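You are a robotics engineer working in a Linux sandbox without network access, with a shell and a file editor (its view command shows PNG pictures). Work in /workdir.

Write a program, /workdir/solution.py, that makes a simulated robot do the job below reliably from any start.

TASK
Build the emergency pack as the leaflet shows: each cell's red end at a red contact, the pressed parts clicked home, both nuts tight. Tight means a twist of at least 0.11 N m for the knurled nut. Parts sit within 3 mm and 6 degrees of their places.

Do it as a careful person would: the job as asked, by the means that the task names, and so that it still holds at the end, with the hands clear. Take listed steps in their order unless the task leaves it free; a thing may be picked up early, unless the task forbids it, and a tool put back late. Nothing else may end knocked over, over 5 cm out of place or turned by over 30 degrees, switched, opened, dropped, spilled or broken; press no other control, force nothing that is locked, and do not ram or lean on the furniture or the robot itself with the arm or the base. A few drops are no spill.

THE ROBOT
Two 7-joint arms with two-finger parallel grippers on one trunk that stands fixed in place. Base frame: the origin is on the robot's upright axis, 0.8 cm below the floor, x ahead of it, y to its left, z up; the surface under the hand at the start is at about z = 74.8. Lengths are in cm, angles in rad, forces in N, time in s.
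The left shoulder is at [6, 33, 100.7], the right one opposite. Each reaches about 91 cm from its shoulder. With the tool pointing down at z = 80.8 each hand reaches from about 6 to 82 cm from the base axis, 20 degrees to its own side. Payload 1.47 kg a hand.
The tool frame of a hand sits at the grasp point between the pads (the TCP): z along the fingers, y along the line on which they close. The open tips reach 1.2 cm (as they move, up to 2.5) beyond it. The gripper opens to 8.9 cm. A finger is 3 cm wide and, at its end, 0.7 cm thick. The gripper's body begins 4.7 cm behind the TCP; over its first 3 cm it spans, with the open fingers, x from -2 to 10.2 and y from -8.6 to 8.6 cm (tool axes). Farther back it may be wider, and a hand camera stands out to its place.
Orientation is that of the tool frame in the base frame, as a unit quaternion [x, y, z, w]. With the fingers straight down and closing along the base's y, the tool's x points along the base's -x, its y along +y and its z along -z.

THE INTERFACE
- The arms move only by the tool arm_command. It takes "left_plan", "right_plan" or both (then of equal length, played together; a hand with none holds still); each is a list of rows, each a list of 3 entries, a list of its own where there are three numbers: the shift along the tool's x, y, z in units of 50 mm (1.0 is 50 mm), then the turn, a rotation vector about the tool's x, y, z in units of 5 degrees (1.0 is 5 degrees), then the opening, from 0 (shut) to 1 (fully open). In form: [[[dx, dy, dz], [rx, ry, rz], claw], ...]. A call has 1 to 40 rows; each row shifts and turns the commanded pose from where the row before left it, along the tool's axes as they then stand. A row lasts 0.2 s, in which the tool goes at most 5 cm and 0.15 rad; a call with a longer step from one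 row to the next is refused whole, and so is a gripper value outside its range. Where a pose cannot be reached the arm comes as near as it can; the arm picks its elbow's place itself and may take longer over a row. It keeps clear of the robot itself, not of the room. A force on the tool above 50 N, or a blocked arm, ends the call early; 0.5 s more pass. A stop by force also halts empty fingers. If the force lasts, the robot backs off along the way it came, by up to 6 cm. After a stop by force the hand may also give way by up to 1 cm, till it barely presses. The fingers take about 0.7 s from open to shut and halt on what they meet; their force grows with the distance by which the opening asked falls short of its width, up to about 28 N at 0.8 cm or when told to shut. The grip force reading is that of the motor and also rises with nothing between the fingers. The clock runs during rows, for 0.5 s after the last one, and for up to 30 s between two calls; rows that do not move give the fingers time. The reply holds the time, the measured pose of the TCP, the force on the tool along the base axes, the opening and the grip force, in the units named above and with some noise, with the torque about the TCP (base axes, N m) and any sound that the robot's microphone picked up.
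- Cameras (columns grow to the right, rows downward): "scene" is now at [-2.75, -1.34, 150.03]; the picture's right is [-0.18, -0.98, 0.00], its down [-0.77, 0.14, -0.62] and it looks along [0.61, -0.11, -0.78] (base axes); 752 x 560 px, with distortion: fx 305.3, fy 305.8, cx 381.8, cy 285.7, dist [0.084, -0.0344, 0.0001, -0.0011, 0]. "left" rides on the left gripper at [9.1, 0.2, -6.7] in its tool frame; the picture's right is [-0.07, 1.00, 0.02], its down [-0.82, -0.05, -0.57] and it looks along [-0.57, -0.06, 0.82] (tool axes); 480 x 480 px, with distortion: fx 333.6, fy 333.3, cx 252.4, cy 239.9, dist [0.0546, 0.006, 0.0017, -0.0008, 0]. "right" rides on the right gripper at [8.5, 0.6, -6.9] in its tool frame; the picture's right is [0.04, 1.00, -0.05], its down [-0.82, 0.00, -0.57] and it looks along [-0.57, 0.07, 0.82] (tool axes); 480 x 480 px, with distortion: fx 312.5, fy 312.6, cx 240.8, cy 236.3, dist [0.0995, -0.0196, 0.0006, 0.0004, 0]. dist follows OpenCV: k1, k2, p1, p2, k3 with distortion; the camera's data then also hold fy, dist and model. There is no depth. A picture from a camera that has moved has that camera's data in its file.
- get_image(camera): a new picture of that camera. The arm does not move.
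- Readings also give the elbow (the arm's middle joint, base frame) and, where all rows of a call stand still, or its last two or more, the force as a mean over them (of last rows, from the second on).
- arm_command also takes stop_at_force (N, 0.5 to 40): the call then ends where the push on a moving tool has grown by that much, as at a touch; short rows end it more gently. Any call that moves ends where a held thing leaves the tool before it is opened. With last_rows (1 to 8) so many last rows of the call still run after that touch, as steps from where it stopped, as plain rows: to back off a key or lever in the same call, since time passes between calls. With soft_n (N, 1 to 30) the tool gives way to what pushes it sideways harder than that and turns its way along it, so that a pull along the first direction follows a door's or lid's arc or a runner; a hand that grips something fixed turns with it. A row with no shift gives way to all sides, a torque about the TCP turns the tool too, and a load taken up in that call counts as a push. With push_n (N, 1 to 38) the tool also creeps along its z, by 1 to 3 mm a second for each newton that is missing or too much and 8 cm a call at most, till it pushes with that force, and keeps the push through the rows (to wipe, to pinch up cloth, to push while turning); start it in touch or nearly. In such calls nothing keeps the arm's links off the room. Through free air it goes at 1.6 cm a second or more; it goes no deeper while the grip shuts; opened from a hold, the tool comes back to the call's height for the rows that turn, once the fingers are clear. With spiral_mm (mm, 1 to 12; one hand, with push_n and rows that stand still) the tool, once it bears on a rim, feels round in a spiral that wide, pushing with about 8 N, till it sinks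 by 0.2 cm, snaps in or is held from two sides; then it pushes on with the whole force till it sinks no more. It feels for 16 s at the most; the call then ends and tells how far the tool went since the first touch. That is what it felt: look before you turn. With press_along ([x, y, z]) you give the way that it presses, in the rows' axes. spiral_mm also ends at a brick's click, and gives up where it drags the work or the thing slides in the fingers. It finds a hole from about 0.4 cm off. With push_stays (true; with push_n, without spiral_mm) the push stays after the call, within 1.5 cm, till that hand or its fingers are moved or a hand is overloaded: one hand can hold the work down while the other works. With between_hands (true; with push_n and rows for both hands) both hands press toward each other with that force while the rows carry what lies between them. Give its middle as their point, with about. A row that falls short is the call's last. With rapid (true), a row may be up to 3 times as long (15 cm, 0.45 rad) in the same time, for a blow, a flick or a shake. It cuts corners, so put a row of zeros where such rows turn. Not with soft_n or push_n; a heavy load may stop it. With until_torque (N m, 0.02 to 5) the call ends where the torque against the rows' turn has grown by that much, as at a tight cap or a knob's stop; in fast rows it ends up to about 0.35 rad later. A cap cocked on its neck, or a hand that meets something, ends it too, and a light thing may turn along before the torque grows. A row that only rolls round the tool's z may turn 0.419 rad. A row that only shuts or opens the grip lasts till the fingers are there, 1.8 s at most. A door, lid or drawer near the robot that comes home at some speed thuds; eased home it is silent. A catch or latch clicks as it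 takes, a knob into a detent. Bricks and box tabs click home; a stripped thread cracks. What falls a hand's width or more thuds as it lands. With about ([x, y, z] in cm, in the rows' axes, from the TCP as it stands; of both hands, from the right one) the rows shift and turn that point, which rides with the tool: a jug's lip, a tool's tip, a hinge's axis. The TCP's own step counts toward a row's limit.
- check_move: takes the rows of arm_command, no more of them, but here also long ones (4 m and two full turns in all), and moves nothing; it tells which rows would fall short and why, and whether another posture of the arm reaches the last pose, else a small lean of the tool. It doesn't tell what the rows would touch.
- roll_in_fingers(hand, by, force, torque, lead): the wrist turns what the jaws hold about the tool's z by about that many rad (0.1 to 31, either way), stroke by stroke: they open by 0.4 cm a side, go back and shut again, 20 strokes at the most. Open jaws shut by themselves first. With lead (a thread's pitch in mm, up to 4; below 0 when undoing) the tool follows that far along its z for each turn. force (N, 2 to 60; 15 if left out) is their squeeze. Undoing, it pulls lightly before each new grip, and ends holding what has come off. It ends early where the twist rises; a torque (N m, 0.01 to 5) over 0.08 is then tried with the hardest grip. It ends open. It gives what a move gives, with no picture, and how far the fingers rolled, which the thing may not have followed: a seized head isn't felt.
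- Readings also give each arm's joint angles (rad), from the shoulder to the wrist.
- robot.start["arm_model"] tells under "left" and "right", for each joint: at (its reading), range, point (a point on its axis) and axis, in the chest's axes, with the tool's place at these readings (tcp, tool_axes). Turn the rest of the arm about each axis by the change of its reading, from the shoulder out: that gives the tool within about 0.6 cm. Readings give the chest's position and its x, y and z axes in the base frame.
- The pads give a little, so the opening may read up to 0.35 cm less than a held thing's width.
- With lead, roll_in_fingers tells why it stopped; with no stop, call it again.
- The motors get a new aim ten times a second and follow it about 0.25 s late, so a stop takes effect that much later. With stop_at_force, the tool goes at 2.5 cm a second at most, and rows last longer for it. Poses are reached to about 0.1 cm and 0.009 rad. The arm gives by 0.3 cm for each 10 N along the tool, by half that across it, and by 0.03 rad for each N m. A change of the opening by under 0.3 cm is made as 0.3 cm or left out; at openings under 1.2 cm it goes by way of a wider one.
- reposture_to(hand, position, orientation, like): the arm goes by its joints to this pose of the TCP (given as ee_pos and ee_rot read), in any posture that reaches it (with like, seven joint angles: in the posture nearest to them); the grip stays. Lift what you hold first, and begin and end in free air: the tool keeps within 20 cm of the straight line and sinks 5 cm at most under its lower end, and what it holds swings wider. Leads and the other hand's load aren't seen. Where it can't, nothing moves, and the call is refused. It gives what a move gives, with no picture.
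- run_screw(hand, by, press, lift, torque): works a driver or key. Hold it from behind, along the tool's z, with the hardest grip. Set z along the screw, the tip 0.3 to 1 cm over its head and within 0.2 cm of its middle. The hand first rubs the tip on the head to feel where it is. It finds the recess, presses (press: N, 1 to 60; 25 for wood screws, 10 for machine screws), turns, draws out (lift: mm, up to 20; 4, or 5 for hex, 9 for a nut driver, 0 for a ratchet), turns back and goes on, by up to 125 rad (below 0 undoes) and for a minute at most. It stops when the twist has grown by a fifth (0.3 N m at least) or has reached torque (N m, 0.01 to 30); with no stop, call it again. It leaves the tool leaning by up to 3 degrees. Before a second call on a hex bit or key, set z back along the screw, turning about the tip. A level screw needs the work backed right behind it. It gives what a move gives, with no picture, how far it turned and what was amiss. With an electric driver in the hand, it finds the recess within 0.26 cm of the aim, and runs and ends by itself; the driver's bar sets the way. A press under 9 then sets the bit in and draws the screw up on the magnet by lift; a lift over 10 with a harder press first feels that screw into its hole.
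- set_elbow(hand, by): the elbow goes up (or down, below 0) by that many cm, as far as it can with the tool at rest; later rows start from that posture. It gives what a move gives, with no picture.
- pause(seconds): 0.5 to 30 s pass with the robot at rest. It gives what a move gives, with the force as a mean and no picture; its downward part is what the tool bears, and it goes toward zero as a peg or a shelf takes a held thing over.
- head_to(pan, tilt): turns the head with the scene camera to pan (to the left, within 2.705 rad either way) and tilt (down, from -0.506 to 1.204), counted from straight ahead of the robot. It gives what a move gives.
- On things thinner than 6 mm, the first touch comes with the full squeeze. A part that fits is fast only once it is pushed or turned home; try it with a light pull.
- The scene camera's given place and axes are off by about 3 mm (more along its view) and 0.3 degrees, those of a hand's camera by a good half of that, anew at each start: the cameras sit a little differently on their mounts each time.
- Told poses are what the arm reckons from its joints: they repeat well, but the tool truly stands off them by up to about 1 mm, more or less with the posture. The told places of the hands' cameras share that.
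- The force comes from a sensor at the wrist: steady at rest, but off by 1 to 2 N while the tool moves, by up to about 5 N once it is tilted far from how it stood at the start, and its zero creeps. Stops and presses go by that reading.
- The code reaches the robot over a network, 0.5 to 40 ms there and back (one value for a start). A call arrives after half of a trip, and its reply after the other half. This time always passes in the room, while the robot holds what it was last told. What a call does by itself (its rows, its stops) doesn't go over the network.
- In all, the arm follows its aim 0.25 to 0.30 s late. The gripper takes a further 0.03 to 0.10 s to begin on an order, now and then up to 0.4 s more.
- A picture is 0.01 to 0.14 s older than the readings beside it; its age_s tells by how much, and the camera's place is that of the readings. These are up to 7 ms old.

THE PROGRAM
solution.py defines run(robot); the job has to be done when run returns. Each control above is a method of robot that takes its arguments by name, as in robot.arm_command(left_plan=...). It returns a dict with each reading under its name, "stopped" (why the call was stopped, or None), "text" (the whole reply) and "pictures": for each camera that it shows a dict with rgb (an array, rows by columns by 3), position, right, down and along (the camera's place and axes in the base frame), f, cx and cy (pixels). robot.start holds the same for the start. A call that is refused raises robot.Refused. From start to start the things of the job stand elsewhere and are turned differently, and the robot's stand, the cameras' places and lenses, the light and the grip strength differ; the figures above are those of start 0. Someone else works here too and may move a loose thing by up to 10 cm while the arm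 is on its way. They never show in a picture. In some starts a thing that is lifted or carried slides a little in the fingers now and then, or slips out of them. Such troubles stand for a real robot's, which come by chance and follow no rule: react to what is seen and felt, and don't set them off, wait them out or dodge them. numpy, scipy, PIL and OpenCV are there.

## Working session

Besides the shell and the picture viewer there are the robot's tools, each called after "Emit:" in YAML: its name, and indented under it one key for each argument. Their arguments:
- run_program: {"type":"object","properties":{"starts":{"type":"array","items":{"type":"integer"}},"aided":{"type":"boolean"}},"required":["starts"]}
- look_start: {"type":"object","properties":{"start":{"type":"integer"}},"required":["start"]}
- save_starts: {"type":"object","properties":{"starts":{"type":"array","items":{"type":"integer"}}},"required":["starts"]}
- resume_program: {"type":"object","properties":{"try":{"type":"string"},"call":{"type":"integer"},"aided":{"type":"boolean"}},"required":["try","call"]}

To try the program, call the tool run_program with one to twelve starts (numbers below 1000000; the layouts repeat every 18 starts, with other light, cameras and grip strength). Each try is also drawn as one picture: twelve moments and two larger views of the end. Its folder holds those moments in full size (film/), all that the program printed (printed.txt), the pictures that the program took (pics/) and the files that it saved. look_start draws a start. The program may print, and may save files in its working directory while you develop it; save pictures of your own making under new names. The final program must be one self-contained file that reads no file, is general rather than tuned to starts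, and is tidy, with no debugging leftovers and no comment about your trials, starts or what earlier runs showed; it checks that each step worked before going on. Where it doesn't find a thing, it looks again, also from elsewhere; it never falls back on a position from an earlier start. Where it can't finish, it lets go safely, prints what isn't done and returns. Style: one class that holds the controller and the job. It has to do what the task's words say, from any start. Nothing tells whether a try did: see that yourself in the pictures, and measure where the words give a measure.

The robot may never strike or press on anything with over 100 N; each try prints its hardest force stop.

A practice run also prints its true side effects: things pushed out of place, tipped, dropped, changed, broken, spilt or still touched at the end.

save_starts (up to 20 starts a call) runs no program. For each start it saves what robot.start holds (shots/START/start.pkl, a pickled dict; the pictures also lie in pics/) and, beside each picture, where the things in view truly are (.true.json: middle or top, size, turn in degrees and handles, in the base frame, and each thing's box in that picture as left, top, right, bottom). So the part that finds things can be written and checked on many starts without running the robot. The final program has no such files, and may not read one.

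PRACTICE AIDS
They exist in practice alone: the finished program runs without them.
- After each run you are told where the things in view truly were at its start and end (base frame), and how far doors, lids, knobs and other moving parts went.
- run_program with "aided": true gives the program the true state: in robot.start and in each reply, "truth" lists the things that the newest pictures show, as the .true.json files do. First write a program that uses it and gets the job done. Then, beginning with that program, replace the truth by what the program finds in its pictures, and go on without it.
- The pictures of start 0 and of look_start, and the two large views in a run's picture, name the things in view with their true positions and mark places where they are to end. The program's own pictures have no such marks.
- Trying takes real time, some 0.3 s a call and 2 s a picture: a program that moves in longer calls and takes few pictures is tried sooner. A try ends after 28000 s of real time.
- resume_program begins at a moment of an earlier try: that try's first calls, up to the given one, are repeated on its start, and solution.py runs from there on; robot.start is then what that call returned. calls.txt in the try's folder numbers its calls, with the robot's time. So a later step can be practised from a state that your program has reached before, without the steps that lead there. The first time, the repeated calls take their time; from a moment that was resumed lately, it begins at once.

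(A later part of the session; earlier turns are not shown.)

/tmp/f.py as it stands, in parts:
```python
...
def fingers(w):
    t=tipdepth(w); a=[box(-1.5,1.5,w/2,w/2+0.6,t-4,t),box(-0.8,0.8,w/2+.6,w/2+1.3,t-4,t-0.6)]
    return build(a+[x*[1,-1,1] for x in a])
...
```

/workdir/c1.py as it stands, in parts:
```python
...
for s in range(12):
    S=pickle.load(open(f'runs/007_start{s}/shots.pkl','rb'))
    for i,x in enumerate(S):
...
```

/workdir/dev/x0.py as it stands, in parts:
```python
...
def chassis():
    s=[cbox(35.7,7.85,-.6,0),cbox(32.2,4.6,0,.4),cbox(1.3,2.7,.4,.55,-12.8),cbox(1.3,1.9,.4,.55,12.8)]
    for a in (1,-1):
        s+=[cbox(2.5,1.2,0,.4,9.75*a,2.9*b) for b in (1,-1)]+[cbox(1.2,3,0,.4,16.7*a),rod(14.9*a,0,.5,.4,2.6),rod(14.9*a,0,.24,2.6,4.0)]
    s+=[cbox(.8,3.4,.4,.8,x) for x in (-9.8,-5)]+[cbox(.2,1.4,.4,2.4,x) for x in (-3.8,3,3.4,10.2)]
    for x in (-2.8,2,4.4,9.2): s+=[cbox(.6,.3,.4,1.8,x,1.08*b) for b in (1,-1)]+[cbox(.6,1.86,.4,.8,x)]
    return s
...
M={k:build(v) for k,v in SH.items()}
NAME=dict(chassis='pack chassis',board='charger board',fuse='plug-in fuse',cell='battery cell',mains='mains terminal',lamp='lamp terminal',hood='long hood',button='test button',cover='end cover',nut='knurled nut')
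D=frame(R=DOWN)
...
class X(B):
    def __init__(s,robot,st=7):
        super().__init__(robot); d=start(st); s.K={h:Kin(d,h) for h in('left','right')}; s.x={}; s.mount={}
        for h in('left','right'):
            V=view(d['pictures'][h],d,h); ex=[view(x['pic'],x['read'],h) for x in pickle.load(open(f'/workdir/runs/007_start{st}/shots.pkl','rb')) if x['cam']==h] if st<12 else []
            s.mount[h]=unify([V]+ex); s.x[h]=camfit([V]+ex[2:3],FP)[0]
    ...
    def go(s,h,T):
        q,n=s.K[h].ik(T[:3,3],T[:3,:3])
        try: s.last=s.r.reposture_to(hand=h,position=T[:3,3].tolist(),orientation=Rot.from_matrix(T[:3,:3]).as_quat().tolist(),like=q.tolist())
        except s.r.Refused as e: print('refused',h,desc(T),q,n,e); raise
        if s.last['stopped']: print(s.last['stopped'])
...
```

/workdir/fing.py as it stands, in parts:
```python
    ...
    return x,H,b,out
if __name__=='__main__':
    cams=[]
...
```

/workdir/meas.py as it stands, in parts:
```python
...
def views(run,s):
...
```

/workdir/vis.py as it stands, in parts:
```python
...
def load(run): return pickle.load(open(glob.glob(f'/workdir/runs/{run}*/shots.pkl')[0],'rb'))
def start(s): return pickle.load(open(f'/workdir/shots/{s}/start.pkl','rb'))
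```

```bash
cd /workdir && df -h . | tail -1
mkdir -p src && cat > src/a_head.py <<'E'
"""Builds the emergency pack in the order of its leaflet.

The hand cameras find each part by matching a model of it to colours and edges. A part is taken from above, felt into
its seat and pressed till it clicks; the nuts are run down to a set twist. A part that lies on its side or out of
straight reach is first stood on a free spot of the table.

Lengths are in cm, forces in N. A pose is a 4 x 4 matrix in the base frame unless it is said otherwise. The frame of a
part lies in the middle of its foot; the x of the chassis points to its green end.
"""
from itertools import product
from types import SimpleNamespace as Record

import cv2
import numpy as np
from numpy.linalg import inv, norm
from scipy.spatial.transform import Rotation


# ---------------------------------------------------------------------------------------------------------- geometry

def frame(position=(0, 0, 0), axes=np.eye(3)):
    pose = np.eye(4)
    pose[:3, :3], pose[:3, 3] = axes, position
    return pose


def rotation(vector):
    return cv2.Rodrigues(np.array(vector, float))[0]


def rotation_vector(axes):
    return Rotation.from_matrix(axes).as_rotvec()


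def squared_up(axes):
    """The rotation nearest to axes that were rounded."""
    u, _, v = np.linalg.svd(axes)
    return u @ v


def shift(x=0.0, y=0.0, z=0.0):
    return frame((x, y, z))


def turn(axis, degrees):
    return frame(axes=rotation(np.eye(3)["xyz".index(axis)] * np.radians(degrees)))


def carry(pose, points):
    return np.asarray(points, float) @ pose[:3, :3].T + pose[:3, 3]


def spun(places, yaws):
    """Level poses at these places, turned by these angles (rad)."""
    poses = np.tile(np.eye(4), (len(places), 1, 1))
    poses[:, 0, 0] = poses[:, 1, 1] = np.cos(yaws)
    poses[:, 1, 0], poses[:, 0, 1] = np.sin(yaws), -np.sin(yaws)
    poses[:, :3, 3] = places
    return poses


def angle(a, b):
    """Degrees between two unit vectors."""
    return np.degrees(np.arccos(np.clip(np.dot(a, b), -1, 1)))


def ramp(value, zero, one):
    return np.clip((value - zero) / (one - zero), 0, 1)


def box(length, width, foot, top, x=0.0, y=0.0):
    """A convex solid, given by the corners of its two end faces."""
    return np.array([[(x + a * length / 2, y + b * width / 2, z) for a, b in ((-1, -1), (1, -1), (1, 1), (-1, 1))]
                     for z in (foot, top)])


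def rod(radius, foot, top, x=0.0, y=0.0):
    around = np.linspace(0, 2 * np.pi, 24 if radius > 0.55 else 12, endpoint=False)
    return np.array([[(x + radius * np.cos(a), y + radius * np.sin(a), z) for a in around] for z in (foot, top)])


def faces(solid):
    """The outward planes of a solid: its sides, then its two ends."""
    low, high = solid
    end = np.cross(low[1] - low[0], low[2] - low[1])
    normals = np.r_[np.cross(np.roll(low, -1, 0) - low, high - low), [end, end]]
    points = np.r_[low, [low[0], high[0]]]
    normals *= (np.sign(((points - solid.mean((0, 1))) * normals).sum(1)) / norm(normals, axis=1))[:, None]
    return np.c_[normals, -(normals * points).sum(1)]


def body(solids):
    planes = [faces(solid) for solid in solids]
    return Record(planes=np.concatenate(planes), starts=np.cumsum([0] + [len(p) for p in planes[:-1]]))


def distance(solids, points):
    """How far each point is outside a body, at least."""
    return np.maximum.reduceat(points @ solids.planes[:, :3].T + solids.planes[:, 3], solids.starts, axis=1).min(1)


def hidden(solids, points, eye):
    """Which points a body hides from the eye."""
    near = points @ solids.planes[:, :3].T + solids.planes[:, 3] + 0.005
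    far = solids.planes[:, :3] @ eye + solids.planes[:, 3] + 0.005
    crossing = near / (near - far + 1e-12)
    enters = np.maximum.reduceat(np.where(near > 0, np.where(far > 0, 2, crossing), 0), solids.starts, axis=1)
    leaves = np.minimum.reduceat(np.where((near <= 0) & (far > 0), crossing, 1), solids.starts, axis=1)
    return (enters < leaves).any(1)


def model(pieces, spacing=0.2):
    """Samples along the edges of coloured solids, each with the normals of the two faces that meet there."""
    rows = []
    for colour, solid in pieces:
        (low, high), normals = solid, faces(solid)[:, :3]
        n = len(low)
        margin = np.clip(np.median(np.ptp(solid, axis=(0, 1))) / 5, 0.25, 1.5)
        channel = COLOURS.index(colour) if colour else -1
        for i, j in zip(range(n), np.roll(range(n), -1)):
            for a, b, other in ((low[i], low[j], n), (high[i], high[j], n + 1), (low[j], high[j], j)):
                count = max(1, int(norm(b - a) / spacing))
                rows += [np.r_[a + (b - a) * (k + 0.5) / count, (b - a) / count, normals[i], normals[other],
                               n < 8 or other >= n, channel, margin] for k in range(count)]
    rows = np.random.default_rng(0).permutation(rows)
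    channel = rows[:, 13].astype(int)
    return Record(pieces=pieces, body=body([solid for _, solid in pieces]), points=rows[:, :3], steps=rows[:, 3:6],
                  normals=(rows[:, 6:9], rows[:, 9:12]), sharp=rows[:, 12] > 0, channel=channel, margin=rows[:, 14],
                  few=np.concatenate([np.flatnonzero(channel == c)[:200] for c in range(len(COLOURS))]))


# ---------------------------------------------------------------------------------------------------------- the pack

HUES = {"red": (-8, 17), "orange": (22, 9), "yellow": (52, 13), "green": (130, 22), "blue": (213, 19),
        "purple": (267, 26)}                    # middle and half width, degrees
COLOURS = [*HUES, "white", "black"]
TABLE_RGB = np.array([110.0, 140.0, 120.0], np.float32)
UP = np.array([0.0, 0.0, 1.0])
UPRIGHT, ON_SIDE, ON_END, ON_HEAD = np.eye(4), turn("y", 90), turn("x", 90), turn("x", 180)


def part(pieces, hold, size, tip, repeats, lead, seated=0.35, marks=(), rests=(UPRIGHT,)):
    """What is known of a kind of part.

    pieces: its coloured solids, the main one first. hold, size: the middle and the size of what the fingers take.
    tip: the height of the finger tips over its foot. repeats: the turn after which it looks the same, 0 if round.
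    lead: how high over its seat it is still free; seated: how high over it, at most, once it has found its way in.
    marks: spots on its faces as (middle, normal, radius, 1 if pale or -1 if dark). rests: the ways it can lie.
    """
    return Record(model=model(pieces), hold=np.array(hold, float), size=np.array(size), tip=tip, repeats=repeats,
                  lead=lead, seated=seated, marks=marks, rests=rests)


def fixture(pieces, spacing, repeats=360):
    return Record(model=model(pieces, spacing), repeats=repeats, marks=(), rests=(UPRIGHT,))


def terminal(colour, length, screws):
    return part([(colour, box(1.3, length, 0, 1.5))], (0, 0, 0.75), (1.3, length, 1.5), tip=0.6, repeats=180, lead=1.2,
                marks=[((0, y, 1.5), UP, 0.29, 1) for y in screws], rests=(UPRIGHT, ON_SIDE, ON_END, ON_HEAD))


def lying(solid):
    return solid[..., [2, 0, 1]]


CHASSIS = [("white", box(35.7, 7.85, -0.6, 0)), (None, box(32.2, 4.6, 0, 0.5)),
           ("orange", box(1.3, 2.7, 0.5, 0.8, -12.8)), ("green", box(1.3, 1.9, 0.5, 0.8, 12.8)),
           *[("black", box(2.5, 1.2, 0, 0.4, x, y)) for x in (-9.75, 9.75) for y in (-2.9, 2.9)],
           *[("black", box(1.2, 3, 0, 0.4, x)) for x in (-16.7, 16.7)],
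           *[(None, rod(*stud, x)) for stud in ((0.5, 0.5, 2.6), (0.24, 2.6, 4)) for x in (-14.9, 14.9)],
           *[(None, box(0.8, 3.4, 0.5, 0.8, x)) for x in (-9.8, -5)],
           *[(None, box(0.2, 1.4, 0.5, 2.4, x)) for x in (-3.8, 3.4)],
           *[("red", box(0.2, 1.4, 0.5, 2.4, x)) for x in (3, 10.2)],
           *[(None, box(0.6, 0.3, 0.5, 1.8, x, y)) for x in (-2.8, 2, 4.4, 9.2) for y in (-1.08, 1.08)],
           *[(None, box(0.6, 1.86, 0.5, 0.8, x)) for x in (-2.8, 2, 4.4, 9.2)]]

KINDS = {
    "chassis": fixture(CHASSIS, 0.3),
    "leaflet": fixture([("white", np.array([[(x, 0, 0), (x, 15, 26), (x, 15, 25), (x, 0.5, 0)] for x in (-21, 21)]))],
                       1),
    "tray": fixture([("black", box(8, 7, 0, 0.5))], 0.4, repeats=180),
    "hood": part([("white", box(23.2, 4.6, 0, 3)), (None, rod(0.23, 3, 3.7))], (0, 0, 1.5), (23.2, 4.6, 3), tip=1.3,
                 repeats=180, lead=2.8, seated=0.45, marks=[((0, 0, 3.3), UP, 0.3, -1)]),
    "cover": part([("blue", box(4.4, 4.6, 0, 2.4))], (0, 0, 1.2), (4.4, 4.6, 2.4), tip=0.9, repeats=360, lead=3.4,
                  seated=0.3, marks=[((1, 0, 2.4), UP, 0.33, -1), ((2.2, 0, 1.1), (1, 0, 0), 0.6, -1)],
                  rests=(UPRIGHT, ON_SIDE, inv(ON_SIDE), ON_END, inv(ON_END), ON_HEAD)),
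    "board": part([("blue", box(5.8, 3.4, 0, 0.16)), ("yellow", box(1.87, 2.17, 0.16, 1.62, -0.75, 0.2)),
                   (None, rod(0.3, 0.16, 0.88, -2.4, 1))], (-0.5, 0.2, 1), (1.95, 2.2, 1.3), tip=0.5, repeats=360,
                  lead=1.3),
    "cell": part([("purple", lying(rod(0.9, -3.25, 1.9, 0, 0.9))), ("red", lying(rod(0.9, 1.9, 3.1, 0, 0.9)))],
                 (0, 0, 0.9), (6.5, 1.8, 1.8), tip=0.3, repeats=360, lead=2.1, seated=1.15),
    "mains terminal": terminal("orange", 2.7, (-0.8, 0, 0.8)),
    "lamp terminal": terminal("green", 1.9, (-0.4, 0.4)),
    "fuse": part([("red", box(1, 2, 0, 1.5))], (0, 0, 0.75), (1, 2, 1.5), tip=0.7, repeats=180, lead=1.9,
                 marks=[((0, y, 1.5), UP, 0.3, 1) for y in (-0.42, 0.42)], rests=(UPRIGHT, ON_SIDE, ON_END, ON_HEAD)),
    "button": part([("yellow", rod(0.78, 0, 1.2))], (0, 0, 0.6), (1.6, 1.6, 1.2), tip=0.3, repeats=0, lead=1.3,
                   seated=0.4, marks=[((0, 0, 0), -UP, 0.25, -1)], rests=(UPRIGHT, ON_SIDE, ON_HEAD)),
    "nut": part([("black", rod(1.12, 1, 2.2)), (None, rod(0.63, 0, 1))], (0, 0, 1.6), (2.2, 2.2, 1.2), tip=0.95,
                repeats=0, lead=1.7, seated=0.75, marks=[((0, 0, 2.2), UP, 0.26, -1), ((0, 0, 0), -UP, 0.26, -1)],
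                rests=(UPRIGHT, ON_SIDE, ON_HEAD)),
}
SEARCH_ORDER = ["hood", "cover", "board", "cell", "mains terminal", "fuse", "button", "lamp terminal", "nut"]

# The leaflet's steps: each part with its seat in the frame of the chassis.
STEPS = [("board", shift(-7.4, 0, 0.8)), ("fuse", shift(-5.6, 0.4, 0.96)),
         ("cell", shift(-0.42, 0, 0.8)), ("cell", shift(6.78, 0, 0.8)),
         ("mains terminal", shift(-12.8, 0, 0.8)), ("lamp terminal", shift(12.8, 0, 0.8)),
         ("hood", shift(0, 0, 0.5)), ("button", shift(0, 0, 3.5)),
         ("cover", shift(-13.9, 0, 0.5) @ turn("z", 180)), ("cover", shift(13.9, 0, 0.5)),
         ("nut", shift(-14.9, 0, 2.9)), ("nut", shift(14.9, 0, 2.9))]
NUT_TWIST = 0.17                                # N m
NUT_PITCH = 0.8                                 # mm
BENCH = ((-60, 60), (-36, 44))                  # the table round the jig; a wall stands at its right end
ROUGH_TABLE_HEIGHT = 74.4                       # where the search for the jig begins

# --------------------------------------------------------------------------------------------------------- the robot

HANDS = ("left", "right")
FULL_OPENING = 8.9
DOWN = turn("y", 180)


def tip_depth(opening):
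    """How far the finger tips reach beyond the TCP."""
    return np.sqrt(5.5 ** 2 - ((opening - 1.9) / 2) ** 2) - 3


class PackBuilder:
    """Sees, plans and moves; a step that goes wrong raises RuntimeError and is taken up anew."""

E
cat > src/c_see.py <<'E'
    # ------------------------------------------------------------------------------------------------------ pictures

    def look(self, hand):
        return self.make_view(hand, self.robot.get_image(camera=hand)["pictures"][hand])

    @staticmethod
    def camera_pose(picture):
        return frame(picture["position"], squared_up(np.array([picture[k] for k in ("right", "down", "along")]).T))

    def make_view(self, hand, picture):
        """A picture with its camera, the pixels that the fingers leave free, and how much each is of each colour."""
        arm, told = self.arms[hand], self.camera_pose(picture)
        view = Record(hand=hand, told=told, camera=told @ arm.camera_error, tool=told @ inv(arm.camera_mount),
                      focal=np.array([picture["f"], picture["fy"]]), centre=np.array([picture["cx"], picture["cy"]]),
                      lens=np.array(picture["dist"], float), opening=self.opening(hand),
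                      image=cv2.GaussianBlur(picture["rgb"].astype(np.float32), (0, 0), 0.6))
        view.free = np.zeros(view.image.shape[:2], bool)
        view.free[3:-3, 3:-3] = True
        half, tip = view.opening / 2, tip_depth(view.opening)
        for width, thickness, back, front in ((3.1, 0.75, 4, 0), (1.9, 1.5, 4, 0.6), (3.2, 2.6, 5, 3), (3.2, 6, 9, 5)):
            for side in (-1, 1):
                finger = box(width, thickness, tip - back, tip - front, 0, side * (half + thickness / 2))
                view.free &= ~self.shadow(view, carry(view.tool, finger), 4)
        if arm.gains is None:
            table = [(x, y, ROUGH_TABLE_HEIGHT) for x in range(34, 64) for y in range(-44, 45)]
            row, column = self.pixels(view, table)
            arm.gains = TABLE_RGB / np.median(view.image[row, column][view.free[row, column]], axis=0)
        view.colours = self.colour_maps(view.image * arm.gains + 2)
        return view

    @staticmethod
    def colour_maps(image):
        def chroma(rgb):
            return (rgb @ np.array([1, -0.5 + 0.866j, -0.5 - 0.866j], np.complex64)) / rgb.max(-1)

        tint, brightness = chroma(image), image.mean(2)
        hue, strength, unlike_table = np.degrees(np.angle(tint)), abs(tint), abs(tint - chroma(TABLE_RGB))
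        brightness /= np.percentile(brightness[unlike_table <= max(0.05, np.percentile(unlike_table, 5))], 60)
        maps = [ramp(abs((hue - middle + 180) % 360 - 180), half + 7, half)
                * (ramp(strength, 0.22, 0.3) if name == "green" else ramp(strength, 0.13, 0.25))
                for name, (middle, half) in HUES.items()]
        grey = ramp(unlike_table, 0.05, 0.11) * ramp(strength, 0.27, 0.2)
        black = np.maximum(grey * ramp(brightness, 1.3, 1.05), ramp(brightness, 0.65, 0.45) * ramp(strength, 0.45, 0.35))
        return np.stack([*maps, grey * ramp(brightness, 0.55, 0.85), black], axis=-1)

    @staticmethod
    def project(view, points):
        local = (np.asarray(points, float) - view.camera[:3, 3]) @ view.camera[:3, :3]
        x, y = (np.clip(local[..., k] / np.maximum(local[..., 2], 0.1), -20, 20) for k in (0, 1))
        k1, k2, p1, p2, k3 = view.lens
        r = np.minimum(x * x + y * y, 1.5)
        scale = 1 + r * (k1 + r * (k2 + r * k3)) + 2 * (p1 * y + p2 * x)
        return np.stack([x * scale + p2 * r, y * scale + p1 * r], axis=-1) * view.focal + view.centre

    def pixels(self, view, points):
        """Rows and columns of points; what is out of sight falls on the border."""
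        at = np.clip(self.project(view, points) + 0.5, 0, np.array(view.free.shape[::-1]) - 1).astype(int)
        return at[..., 1], at[..., 0]

    @staticmethod
    def sample(image, at):
        at = at.astype(np.float32)
        return cv2.remap(image, at[..., 0], at[..., 1], cv2.INTER_LINEAR, borderMode=cv2.BORDER_REPLICATE)

    def shadow(self, view, solid, border):
        """The pixels that a solid covers, and a border round them."""
        low, high = solid
        ends = zip([*low, *high, *low], [*np.roll(low, 1, 0), *np.roll(high, 1, 0), *high])
        outline = self.project(view, np.concatenate([np.linspace(a, b, 6) for a, b in ends]))
        hull = cv2.convexHull(np.round(outline).astype(np.int32))
        mask = cv2.fillConvexPoly(np.zeros(view.free.shape, np.uint8), hull, 1)
        return cv2.polylines(mask, [hull], True, 1, 2 * border) > 0

    def without(self, views, things):
        """Copies of the views in which these things have lost their colours."""
        copies = [Record(**{**vars(view), "colours": view.colours.copy()}) for view in views]
        for view, thing in product(copies, things):
            for _, solid in KINDS[thing.name].model.pieces:
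                view.colours[self.shadow(view, carry(thing.pose, solid), 3)] = 0
        return copies

    def find_edges(self, view, points, steps, reach):
        """For each edge sample: pixels to the likeliest edge across it, its weight, and pixels per cm of shift."""
        at = self.project(view, points)
        along = self.project(view, points + steps / 2) - self.project(view, points - steps / 2)
        length = norm(along, axis=1) + 1e-9
        across = along[:, ::-1] * [1, -1] / length[:, None]
        offsets = np.arange(-reach - 1, reach + 1.1, 0.5)
        line = at[:, None] + offsets[:, None] * across[:, None]
        profile = sum(self.sample(view.image, line + k * along[:, None] / 3) for k in (-1, 0, 1)) / 3
        slope = norm(profile[:, 2:] - profile[:, :-2], axis=2)
        before, here, after, offsets = slope[:, :-2], slope[:, 1:-1], slope[:, 2:], offsets[2:-2]
        peaks = np.where((here >= before) & (here > after), np.sqrt(here) / (1 + (1.2 * offsets / reach) ** 2), 0)
        best = np.arange(len(points)), peaks.argmax(1)
        found = peaks[best] > 0
        fraction = 0.25 * (after - before)[best] / np.maximum((2 * here - before - after)[best], 1e-3)
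        share = np.minimum(length, 6) / 6
        gain = np.stack([((self.project(view, points + 0.01 * axis) - at) * across).sum(1) for axis in np.eye(3)], 1)
        return Record(offset=offsets[best[1]] + fraction * found, share=share, across=across, gain=gain / 0.01,
                      weight=share * found * ramp(here[best], 2, 8))

    @staticmethod
    def finger_edges(view):
        """Samples along the edges of the finger pads that a hand's camera sees."""
        lines = [((-1.1, 0.008, -0.17), (1.1, 0.008, -0.17), 12), ((-1.463, 0.008, -3.2), (-1.463, 0.008, -0.5), 16),
                 ((1.491, 0.37, -0.179), (1.491, 0.63, -0.179), 5), ((1.579, 0.705, -1.2), (1.579, 0.705, -0.4), 8)]
        steps = np.concatenate([np.tile(np.subtract(b, a) / n, (n, 1)) for a, b, n in lines])
        points = np.concatenate([np.linspace(a, b, n, endpoint=False) for a, b, n in lines]) + steps / 2
        points += (0, view.opening / 2, tip_depth(view.opening))
        mirror = [1, -1, 1]
        return carry(view.tool, np.r_[points, points * mirror]), np.r_[steps, steps * mirror] @ view.tool[:3, :3].T

    def calibrate(self, hand, views):
        """Finds how the camera truly sits on the hand, from where it sees the fingers."""
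        first = views[0]
        points, steps = self.finger_edges(first)
        across = self.find_edges(first, points, steps, 2).across
        grey = cv2.GaussianBlur(np.log(first.image.mean(2) + 10), (0, 0), 1.5)
        slopes = np.dstack([cv2.Sobel(grey, -1, 1, 0), cv2.Sobel(grey, -1, 0, 1)])
        shifts = np.array(list(product(np.arange(-0.6, 0.61, 0.06), repeat=3)))
        seen = self.sample(slopes, self.project(first, points - (shifts @ first.camera[:3, :3].T)[:, None]))
        error = np.r_[shifts[abs((seen * across).sum(2)).sum(1).argmax()], 0, 0, 0]
        prior = np.repeat([0.17, np.radians(0.17)], 3) ** -2
        for reach in (4, 3, 2, 2, 2):
            matrix, vector = np.diag(prior), -prior * error
            for view in views:
                view.camera = view.told @ frame(error[:3], rotation(error[3:]))
                points, steps = self.finger_edges(view)
                edges, axes = self.find_edges(view, points, steps, reach), view.camera[:3, :3]
                inside = (abs(self.project(view, points) - view.centre) < view.centre.min() - 15).all(1)
                weight = inside * edges.weight / (1 + (4 * edges.offset / reach) ** 2) / 0.2 ** 2
                effect = -np.c_[edges.gain @ axes, np.cross(points - view.camera[:3, 3], edges.gain) @ axes]
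                matrix += effect.T @ (effect * weight[:, None])
                vector += effect.T @ (weight * edges.offset)
            error = error + np.linalg.solve(matrix, vector)
        self.arms[hand].camera_error = frame(error[:3], rotation(error[3:]))

    # ------------------------------------------------------------------------------------------------ finding things

    def model_edges(self, shape, pose, view, reach):
        """The edges found near those that the view should show of a model, or None if it shows none."""
        eye = carry(inv(pose), view.camera[:3, 3])
        a, b = (((eye - shape.points) * normals).sum(1) > 0 for normals in shape.normals)
        shown = np.flatnonzero(((a != b) | (a & shape.sharp)) & view.free[self.pixels(view, carry(pose, shape.points))])
        shown = shown[~hidden(shape.body, shape.points[shown], eye)]
        if not len(shown):
            return None
        points = carry(pose, shape.points[shown])
        edges = self.find_edges(view, points, shape.steps[shown] @ pose[:3, :3].T, reach)
        edges.points = points
        return edges

    def refine(self, shape, pose, views, slack, axes=np.eye(3), expected=None, reaches=(5, 4, 3, 2, 2)):
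        """Fits a pose to the edges in the views; also returns the share of the model's edges that they bear out.

        slack: how far it may lie from the expected pose along (cm) and about (degrees) the given axes.
        """
        expected = pose if expected is None else expected
        prior = np.r_[slack[:3], np.radians(slack[3:])] ** -2
        middle = shape.points.mean(0)
        for reach in reaches:
            pivot = carry(pose, middle)
            back = np.r_[(carry(expected, middle) - pivot) @ axes,
                         rotation_vector(expected[:3, :3] @ pose[:3, :3].T) @ axes]
            matrix, vector, met, total = np.diag(prior), prior * back, 0, 1
            for edges in filter(None, (self.model_edges(shape, pose, view, reach) for view in views)):
                weight = edges.weight / (1 + (3 * edges.offset / reach) ** 2) ** 2 / 0.5 ** 2
                effect = np.c_[edges.gain @ axes, np.cross(edges.points - pivot, edges.gain) @ axes]
                matrix += effect.T @ (effect * weight[:, None])
                vector += effect.T @ (weight * edges.offset)
                met += edges.weight @ ramp(abs(edges.offset), 1.5, 0.5)
                total += edges.share.sum()
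            step = np.linalg.solve(matrix, vector)
            pose = frame(pivot + axes @ step[:3], rotation(axes @ step[3:])) @ frame(-pivot) @ pose
        return pose, met / total

    def outline_scores(self, shape, poses, views, tightness=1.0):
        """For each pose: how well the model's colours lie inside its outline and not outside it, from 0 to 1."""
        points, channel = shape.points[shape.few], shape.channel[shape.few]
        a, b = (normals[shape.few] for normals in shape.normals)
        outward = (a + b) * (1.2 * tightness * shape.margin[shape.few] / norm(a + b, axis=1))[:, None]
        groups, group = np.unique(channel, return_inverse=True)
        gain, seen, whole = np.zeros((3, len(poses) * len(groups)))
        for view in views:
            near = np.flatnonzero((abs(self.project(view, poses[:, :3, 3]) - view.centre) < 1.7 * view.centre).all(1))
            axes, places = poses[near, :3, :3], poses[near, :3, 3]
            eyes = np.einsum("nji,nj->ni", axes, view.camera[:3, 3] - places)
            n, m = np.nonzero((eyes @ a.T > (points * a).sum(1)) != (eyes @ b.T > (points * b).sum(1)))
            inner, outer = (self.pixels(view, np.einsum("nij,nj->ni", axes[n], rim[m]) + places[n])
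                            for rim in (points - outward, points + outward))
            free = view.free[inner] & view.free[outer]
            contrast = view.colours[(*inner, channel[m])] - view.colours[(*outer, channel[m])]
            slot = near[n] * len(groups) + group[m]
            gain += np.bincount(slot, contrast * free, len(gain))
            seen += np.bincount(slot, free, len(gain))
            whole = np.maximum(whole, np.bincount(slot, None, len(gain)))
        return (gain / np.maximum(seen, 0.5 * whole + 1)).reshape(len(poses), -1).mean(1)

    def mark_score(self, kind, pose, views):
        """Above 0 where the marks that should show at this pose do, below 0 where they are missing."""
        ring = np.array([(np.cos(a), np.sin(a)) for a in np.linspace(0, 2 * np.pi, 16, endpoint=False)])
        gain, total = 0, 0.3
        for (middle, normal, radius, sign), view in product(kind.marks, views):
            sight = view.camera[:3, 3] - carry(pose, middle)
            flat = ring @ np.linalg.svd([normal])[2][1:]
            rings = carry(pose, [middle + 0.6 * radius * flat, middle + 1.45 * radius * flat])
            weight = ramp(sight @ pose[:3, :3] @ normal / norm(sight), 0.15, 0.5)
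            weight *= view.free[self.pixels(view, rings)].all()
            inner, outer = np.log(self.sample(view.image, self.project(view, rings)).min(2) + 10)
            gain += weight * (2 * ramp(sign * (inner.mean() - np.median(outer)), 0, 0.25) - 1)
            total += weight
        return gain / total

    def guesses(self, kind, views, area, height):
        """Poses wherever a kind's main colour shows in the area, in each way it can lie and turned every way."""
        colour, solid = kind.model.pieces[0]
        middle, margin = solid.mean((0, 1)), kind.model.margin.max()
        origin, ranges = area
        grid = carry(origin, list(product(*(np.arange(low, high, 1.4 * margin) for low, high in ranges), [0])))
        poses = []
        for rest in kind.rests:
            grid[:, 2] = height + carry(rest, middle)[2] - carry(rest, kind.model.points)[:, 2].min()
            shade, seen = np.zeros((2, len(grid)))
            for view in views:
                at = self.pixels(view, grid)
                shade += view.colours[(*at, COLOURS.index(colour))] * view.free[at]
                seen += view.free[at]
            shade /= seen + 0.1
            places = grid[[k for k in np.argsort(-shade)[:400] if shade[k] > 0.3]]
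            span = np.radians(kind.repeats if abs(rest[2, 2]) > 0.5 else 360)
            yaws = np.linspace(0, span, int(span * np.ptp(solid, axis=(0, 1)).max() / 3 / margin) + 1, endpoint=False)
            poses.append(spun(np.repeat(places, len(yaws), 0), np.tile(yaws, len(places))) @ rest @ frame(-middle))
        return np.concatenate(poses)

    @staticmethod
    def alike(kind, pose, others, apart, degrees):
        """Which of the other poses show the same as this one, within a distance and an angle."""
        middle = kind.model.points.mean(0)
        same = norm(others[..., :3, :3] @ middle + others[..., :3, 3] - carry(pose, middle), axis=-1) < apart
        heading = others[..., :3, 0] @ pose[:3, 0]
        heading = {0: 1, 180: abs(heading), 360: heading}[kind.repeats]
        return same & (np.minimum(heading, others[..., :3, 2] @ pose[:3, 2]) > np.cos(np.radians(degrees)))

    def best_few(self, kind, poses, scores, count, within):
        chosen, scores, least = [], scores.copy(), scores.max() - within
        while len(chosen) < count and scores.max() > least:
            chosen.append(scores.argmax())
            scores[self.alike(kind, poses[chosen[-1]], poses, 3 * kind.model.margin.max(), 35)] = -9
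        return poses[chosen]

    def find(self, name, views, area, height, doubt=0.1):
        """The best match of a kind on a surface of that height, or None. The area is a frame with x and y ranges."""
        kind = KINDS[name]
        shape, margin = kind.model, kind.model.margin.max()
        poses = self.guesses(kind, views, area, height)
        if not len(poses):
            return None
        batches = np.array_split(poses, len(poses) // 1500 + 1)
        scores = np.concatenate([self.outline_scores(shape, batch, views) for batch in batches])
        poses = self.best_few(kind, poses, scores, 20, 0.3)
        middle, length, tries = shape.points.mean(0), np.ptp(shape.points, axis=0).max(), 50
        for spread in np.geomspace(0.6 * margin, 0.08, 3 + int(3 * margin)):
            noise = self.random.normal(size=(len(poses) * tries, 4)) * spread * [1, 1, min(1, 2 * doubt), 3 / length]
            noise[::tries] = 0
            trials = np.repeat(poses, tries, 0)
            pivots = trials[:, :3, :3] @ middle + trials[:, :3, 3]
            trials[:, :3, 3] -= pivots
            trials = spun(pivots + noise[:, :3], noise[:, 3]) @ trials
            scores = self.outline_scores(shape, trials, views, min(1, 0.3 + 2 * spread / margin)).reshape(-1, tries)
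            poses, scores = trials[np.arange(len(poses)) * tries + scores.argmax(1)], scores.max(1)
        matches = []
        for pose in self.best_few(kind, poses, scores, 10, 0.2):
            resting = shift(z=height - carry(pose, shape.points)[:, 2].min()) @ pose
            pose, support = self.refine(shape, pose, views, (1, 1, doubt, 0.1, 0.1, 10), expected=resting)
            matches.append(self.judge(name, pose, support, views))
        return max(matches, key=lambda match: match.score + 0.2 * match.marks + 0.04 * match.pose[2, 2])

    def judge(self, name, pose, support, views):
        outline = self.outline_scores(KINDS[name].model, pose[None], views, 0.6)[0]
        return Record(name=name, pose=pose, score=(outline + support) / 2, support=support,
                      marks=self.mark_score(KINDS[name], pose, views))

E
cat > t1.py <<'E'
import pickle,sys,time,numpy as np
src=open('src/a_head.py').read()+open('src/c_see.py').read()
exec(src)
np.set_printoptions(suppress=True,precision=2,linewidth=170)
TN={'chassis':'pack chassis','board':'charger board','fuse':'plug-in fuse','cell':'battery cell','hood':'long hood','button':'test button','cover':'end cover','nut':'knurled nut'}
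def make(s):
    b=PackBuilder(); d=pickle.load(open(f'shots/{s}/start.pkl','rb')); b.random=np.random.default_rng(0); b.w=8.88; b.opening=lambda h:b.w
    b.arms={h:Record(camera_error=np.eye(4),gains=None,camera_mount=inv(frame(d[h+'_ee_pos'],Rotation.from_quat(d[h+'_ee_rot']).as_matrix()))@b.camera_pose(d['pictures'][h])) for h in HANDS}
    S=[x for x in pickle.load(open(f'runs/007_start{s}/shots.pkl','rb')) if x['name'][-2:] in('62','66')]
    Vs=[b.make_view(x['cam'],x['pic']) for x in S]
    for h in HANDS: b.calibrate(h,[V for V in Vs[1::2] if V.hand==h]+[b.make_view(h,d['pictures'][h])])
    return b,Vs,[t for x in S for t in x['read']['truth']]
def cmp(m,truth):
    if m is None: return 'None'
    P=carry(m.pose,(KINDS[m.name].model.points.max(0)+KINDS[m.name].model.points.min(0))/2)
    ts=[t for t in truth if t['name']==TN.get(m.name,m.name)]
    s=f"{m.name[:5]} {m.score:.2f}/{m.support:.2f}/{m.marks:.1f}"
    if not ts: return s+f" {P.round(1)}"
    t=min(ts,key=lambda t:norm(t['centre']-P)); ax=m.pose[:2,0] if abs(m.pose[2,2])>.5 else m.pose[:2,2]; rp=(KINDS[m.name].repeats if abs(m.pose[2,2])>.5 else 360) or 1
    dy=(np.degrees(np.arctan2(ax[1],ax[0]))-t['yaw']+rp/2)%rp-rp/2; e=norm((P-t['centre'])[:2]); tl=angle(m.pose[:3,2],UP)
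    bad=e>.3 or abs(dy)>6 or (abs(tl-t['tilt'])>3 and m.name not in('cell','leaflet'))
    return s+(f" !!d={P-t['centre']} yaw{dy:.0f} tilt{tl:.0f}/{t['tilt']}" if bad else '')
if __name__=='__main__':
  for s in eval(sys.argv[1]):
    t0=time.time(); b,Vs,truth=make(s); out=[]
    C=b.find('chassis',Vs,(np.eye(4),((40,85),(-35,35))),ROUGH_TABLE_HEIGHT,1); out.append(cmp(C,truth)); Z=C.pose[2,3]-.6
    out.append(f"dz {C.pose[2,3]-[t for t in truth if t['name']=='pack chassis'][0]['foot_top_z'][0]:.2f}")
    Vs=b.without(Vs,[C]); Lf=b.find('leaflet',Vs,(C.pose,BENCH),Z); out.append(cmp(Lf,truth)); Vs=b.without(Vs,[Lf])
    out.append(cmp(b.find('tray',Vs,(C.pose,BENCH),Z),truth))
    for n in SEARCH_ORDER:
        for i in range(sum(k==n for k,_ in STEPS)):
            m=b.find(n,Vs,(C.pose,BENCH),Z); out.append(cmp(m,truth))
            if m: Vs=b.without(Vs,[m])
    print(s,f'{time.time()-t0:.0f}s',' | '.join(out))
E
export OMP_NUM_THREADS=1 OPENBLAS_NUM_THREADS=1; python3 t1.py "[0,1,2]" & python3 t1.py "[6,9,11]"; wait
```

```text
/dev/vda        252G  2.0G   80G   3% /
6 9s chass 0.87/0.84/0.0 | dz 0.26 | leafl 0.82/0.69/0.0 !!d=[-2.03  0.45 -0.26] yaw-0 tilt0/0 | tray 0.74/0.63/0.0 [67.3 39.6 75.4] | hood 0.97/0.94/0.9 | cover 0.88/0.76/0.9 | cover 0.95/0.89/0.9 | board 0.84/0.89/0.0 | cell 0.81/0.79/0.0 | cell 0.72/0.77/0.0 !!d=[-0.11 -0.29  0.23] yaw-0 tilt0/0 | mains 0.92/0.95/0.9 | fuse 0.79/0.60/0.0 !!d=[-0.14 -0.05  0.25] yaw-178 tilt90/90 | butto 0.94/0.89/0.0 | lamp  0.86/0.83/0.8 | nut 0.94/0.90/0.9 | nut 0.88/0.77/0.8
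9 12s chass 0.68/0.70/0.0 | dz -0.15 | leafl 0.76/0.64/0.0 !!d=[-2.    0.1  -0.39] yaw-0 tilt0/0 | tray 0.66/0.63/0.0 [72.1 44.6 74.1] | hood 0.63/0.52/0.7 | cover 0.92/0.85/0.9 | cover 0.91/0.82/0.8 | board 0.66/0.76/0.0 | cell 0.74/0.65/0.0 !!d=[ 0.13 -0.35 -0.21] yaw-0 tilt0/94 | cell 0.65/0.74/0.0 | mains 0.84/0.80/0.6 | fuse 0.79/0.79/0.0 | butto 0.82/0.75/0.0 | lamp  0.90/0.86/0.7 | nut 0.90/0.85/0.9 | nut 0.84/0.74/0.9
11 12s chass 0.74/0.73/0.0 | dz 0.22 | leafl 0.71/0.56/0.0 !!d=[-1.72  0.23 -0.38] yaw-0 tilt0/0 | tray 0.56/0.40/0.0 [70.5 39.2 75.1] | hood 0.83/0.75/0.9 !!d=[ 0.16 -0.28  0.38] yaw-0 tilt0/0 | cover 0.84/0.68/0.9 | cover 0.88/0.77/0.9 | board 0.79/0.79/0.0 | cell 0.72/0.66/0.0 | cell 0.58/0.60/0.0 | mains 0.47/0.55/-0.1 !!d=[ 0.29 -0.13  0.09] yaw4 tilt0/0 | fuse 0.72/0.67/-0.4 | butto 0.91/0.86/0.0 | lamp  0.89/0.87/0.5 | nut 0.91/0.85/0.8 | nut 0.82/0.71/0.9
0 10s chass 0.61/0.56/0.0 | dz -0.04 | leafl 0.84/0.74/0.0 !!d=[-1.96  0.27  0.29] yaw0 tilt0/0 | tray 0.54/0.40/0.0 [67.3 27.7 74.8] | hood 0.75/0.58/0.8 | cover 0.82/0.64/0.7 | cover 0.63/0.48/0.8 | board 0.81/0.84/0.0 | cell 0.79/0.74/0.0 | cell 0.48/0.42/0.0 | mains 0.69/0.67/-0.0 | fuse 0.85/0.80/0.0 !!d=[ 0.12  0.14 -0.06] yaw-180 tilt90/90 | butto 0.91/0.82/0.0 | lamp  0.66/0.62/0.4 | nut 0.81/0.66/0.9 | nut 0.86/0.72/0.8
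1 11s chass 0.67/0.64/0.0 | dz 0.27 | leafl 0.80/0.70/0.0 !!d=[-1.76  0.74 -0.41] yaw-1 tilt0/0 | tray 0.70/0.59/0.0 [73.9 37.6 73.8] | hood 0.84/0.68/0.9 | cover 0.91/0.84/0.8 | cover 0.73/0.48/0.7 | board 0.72/0.65/0.0 | cell 0.65/0.60/0.0 | cell 0.59/0.58/0.0 | mains 0.87/0.90/0.9 | fuse 0.57/0.46/0.0 !!d=[-0.08 -0.11  0.4 ] yaw4 tilt180/90 | butto 0.74/0.68/0.0 | lamp  0.89/0.87/0.9 | nut 0.85/0.75/0.9 | nut 0.65/0.54/0.0 !!d=[ 0.64 -0.09  0.21] yaw0 tilt0/0
2 13s chass 0.52/0.70/0.0 !!d=[ 0.08 -0.16 -0.09] yaw-180 tilt0/0 | dz 0.21 | leafl 0.77/0.65/0.0 !!d=[-2.02  0.27 -0.17] yaw0 tilt0/0 | tray 0.80/0.77/0.0 [67.8 43.9 74.7] | hood 0.94/0.88/0.8 | cover 0.85/0.70/0.8 !!d=[ 0.35 -0.05  0.2 ] yaw0 tilt0/0 | cover 0.83/0.67/0.9 | board 0.82/0.83/0.0 | cell 0.91/0.89/0.0 | cell 0.86/0.72/0.0 | mains 0.93/0.86/0.9 | fuse 0.87/0.74/0.0 | butto 0.92/0.86/0.0 | lamp  0.88/0.88/0.9 | nut 0.91/0.85/0.9 | nut 0.83/0.70/0.9
```

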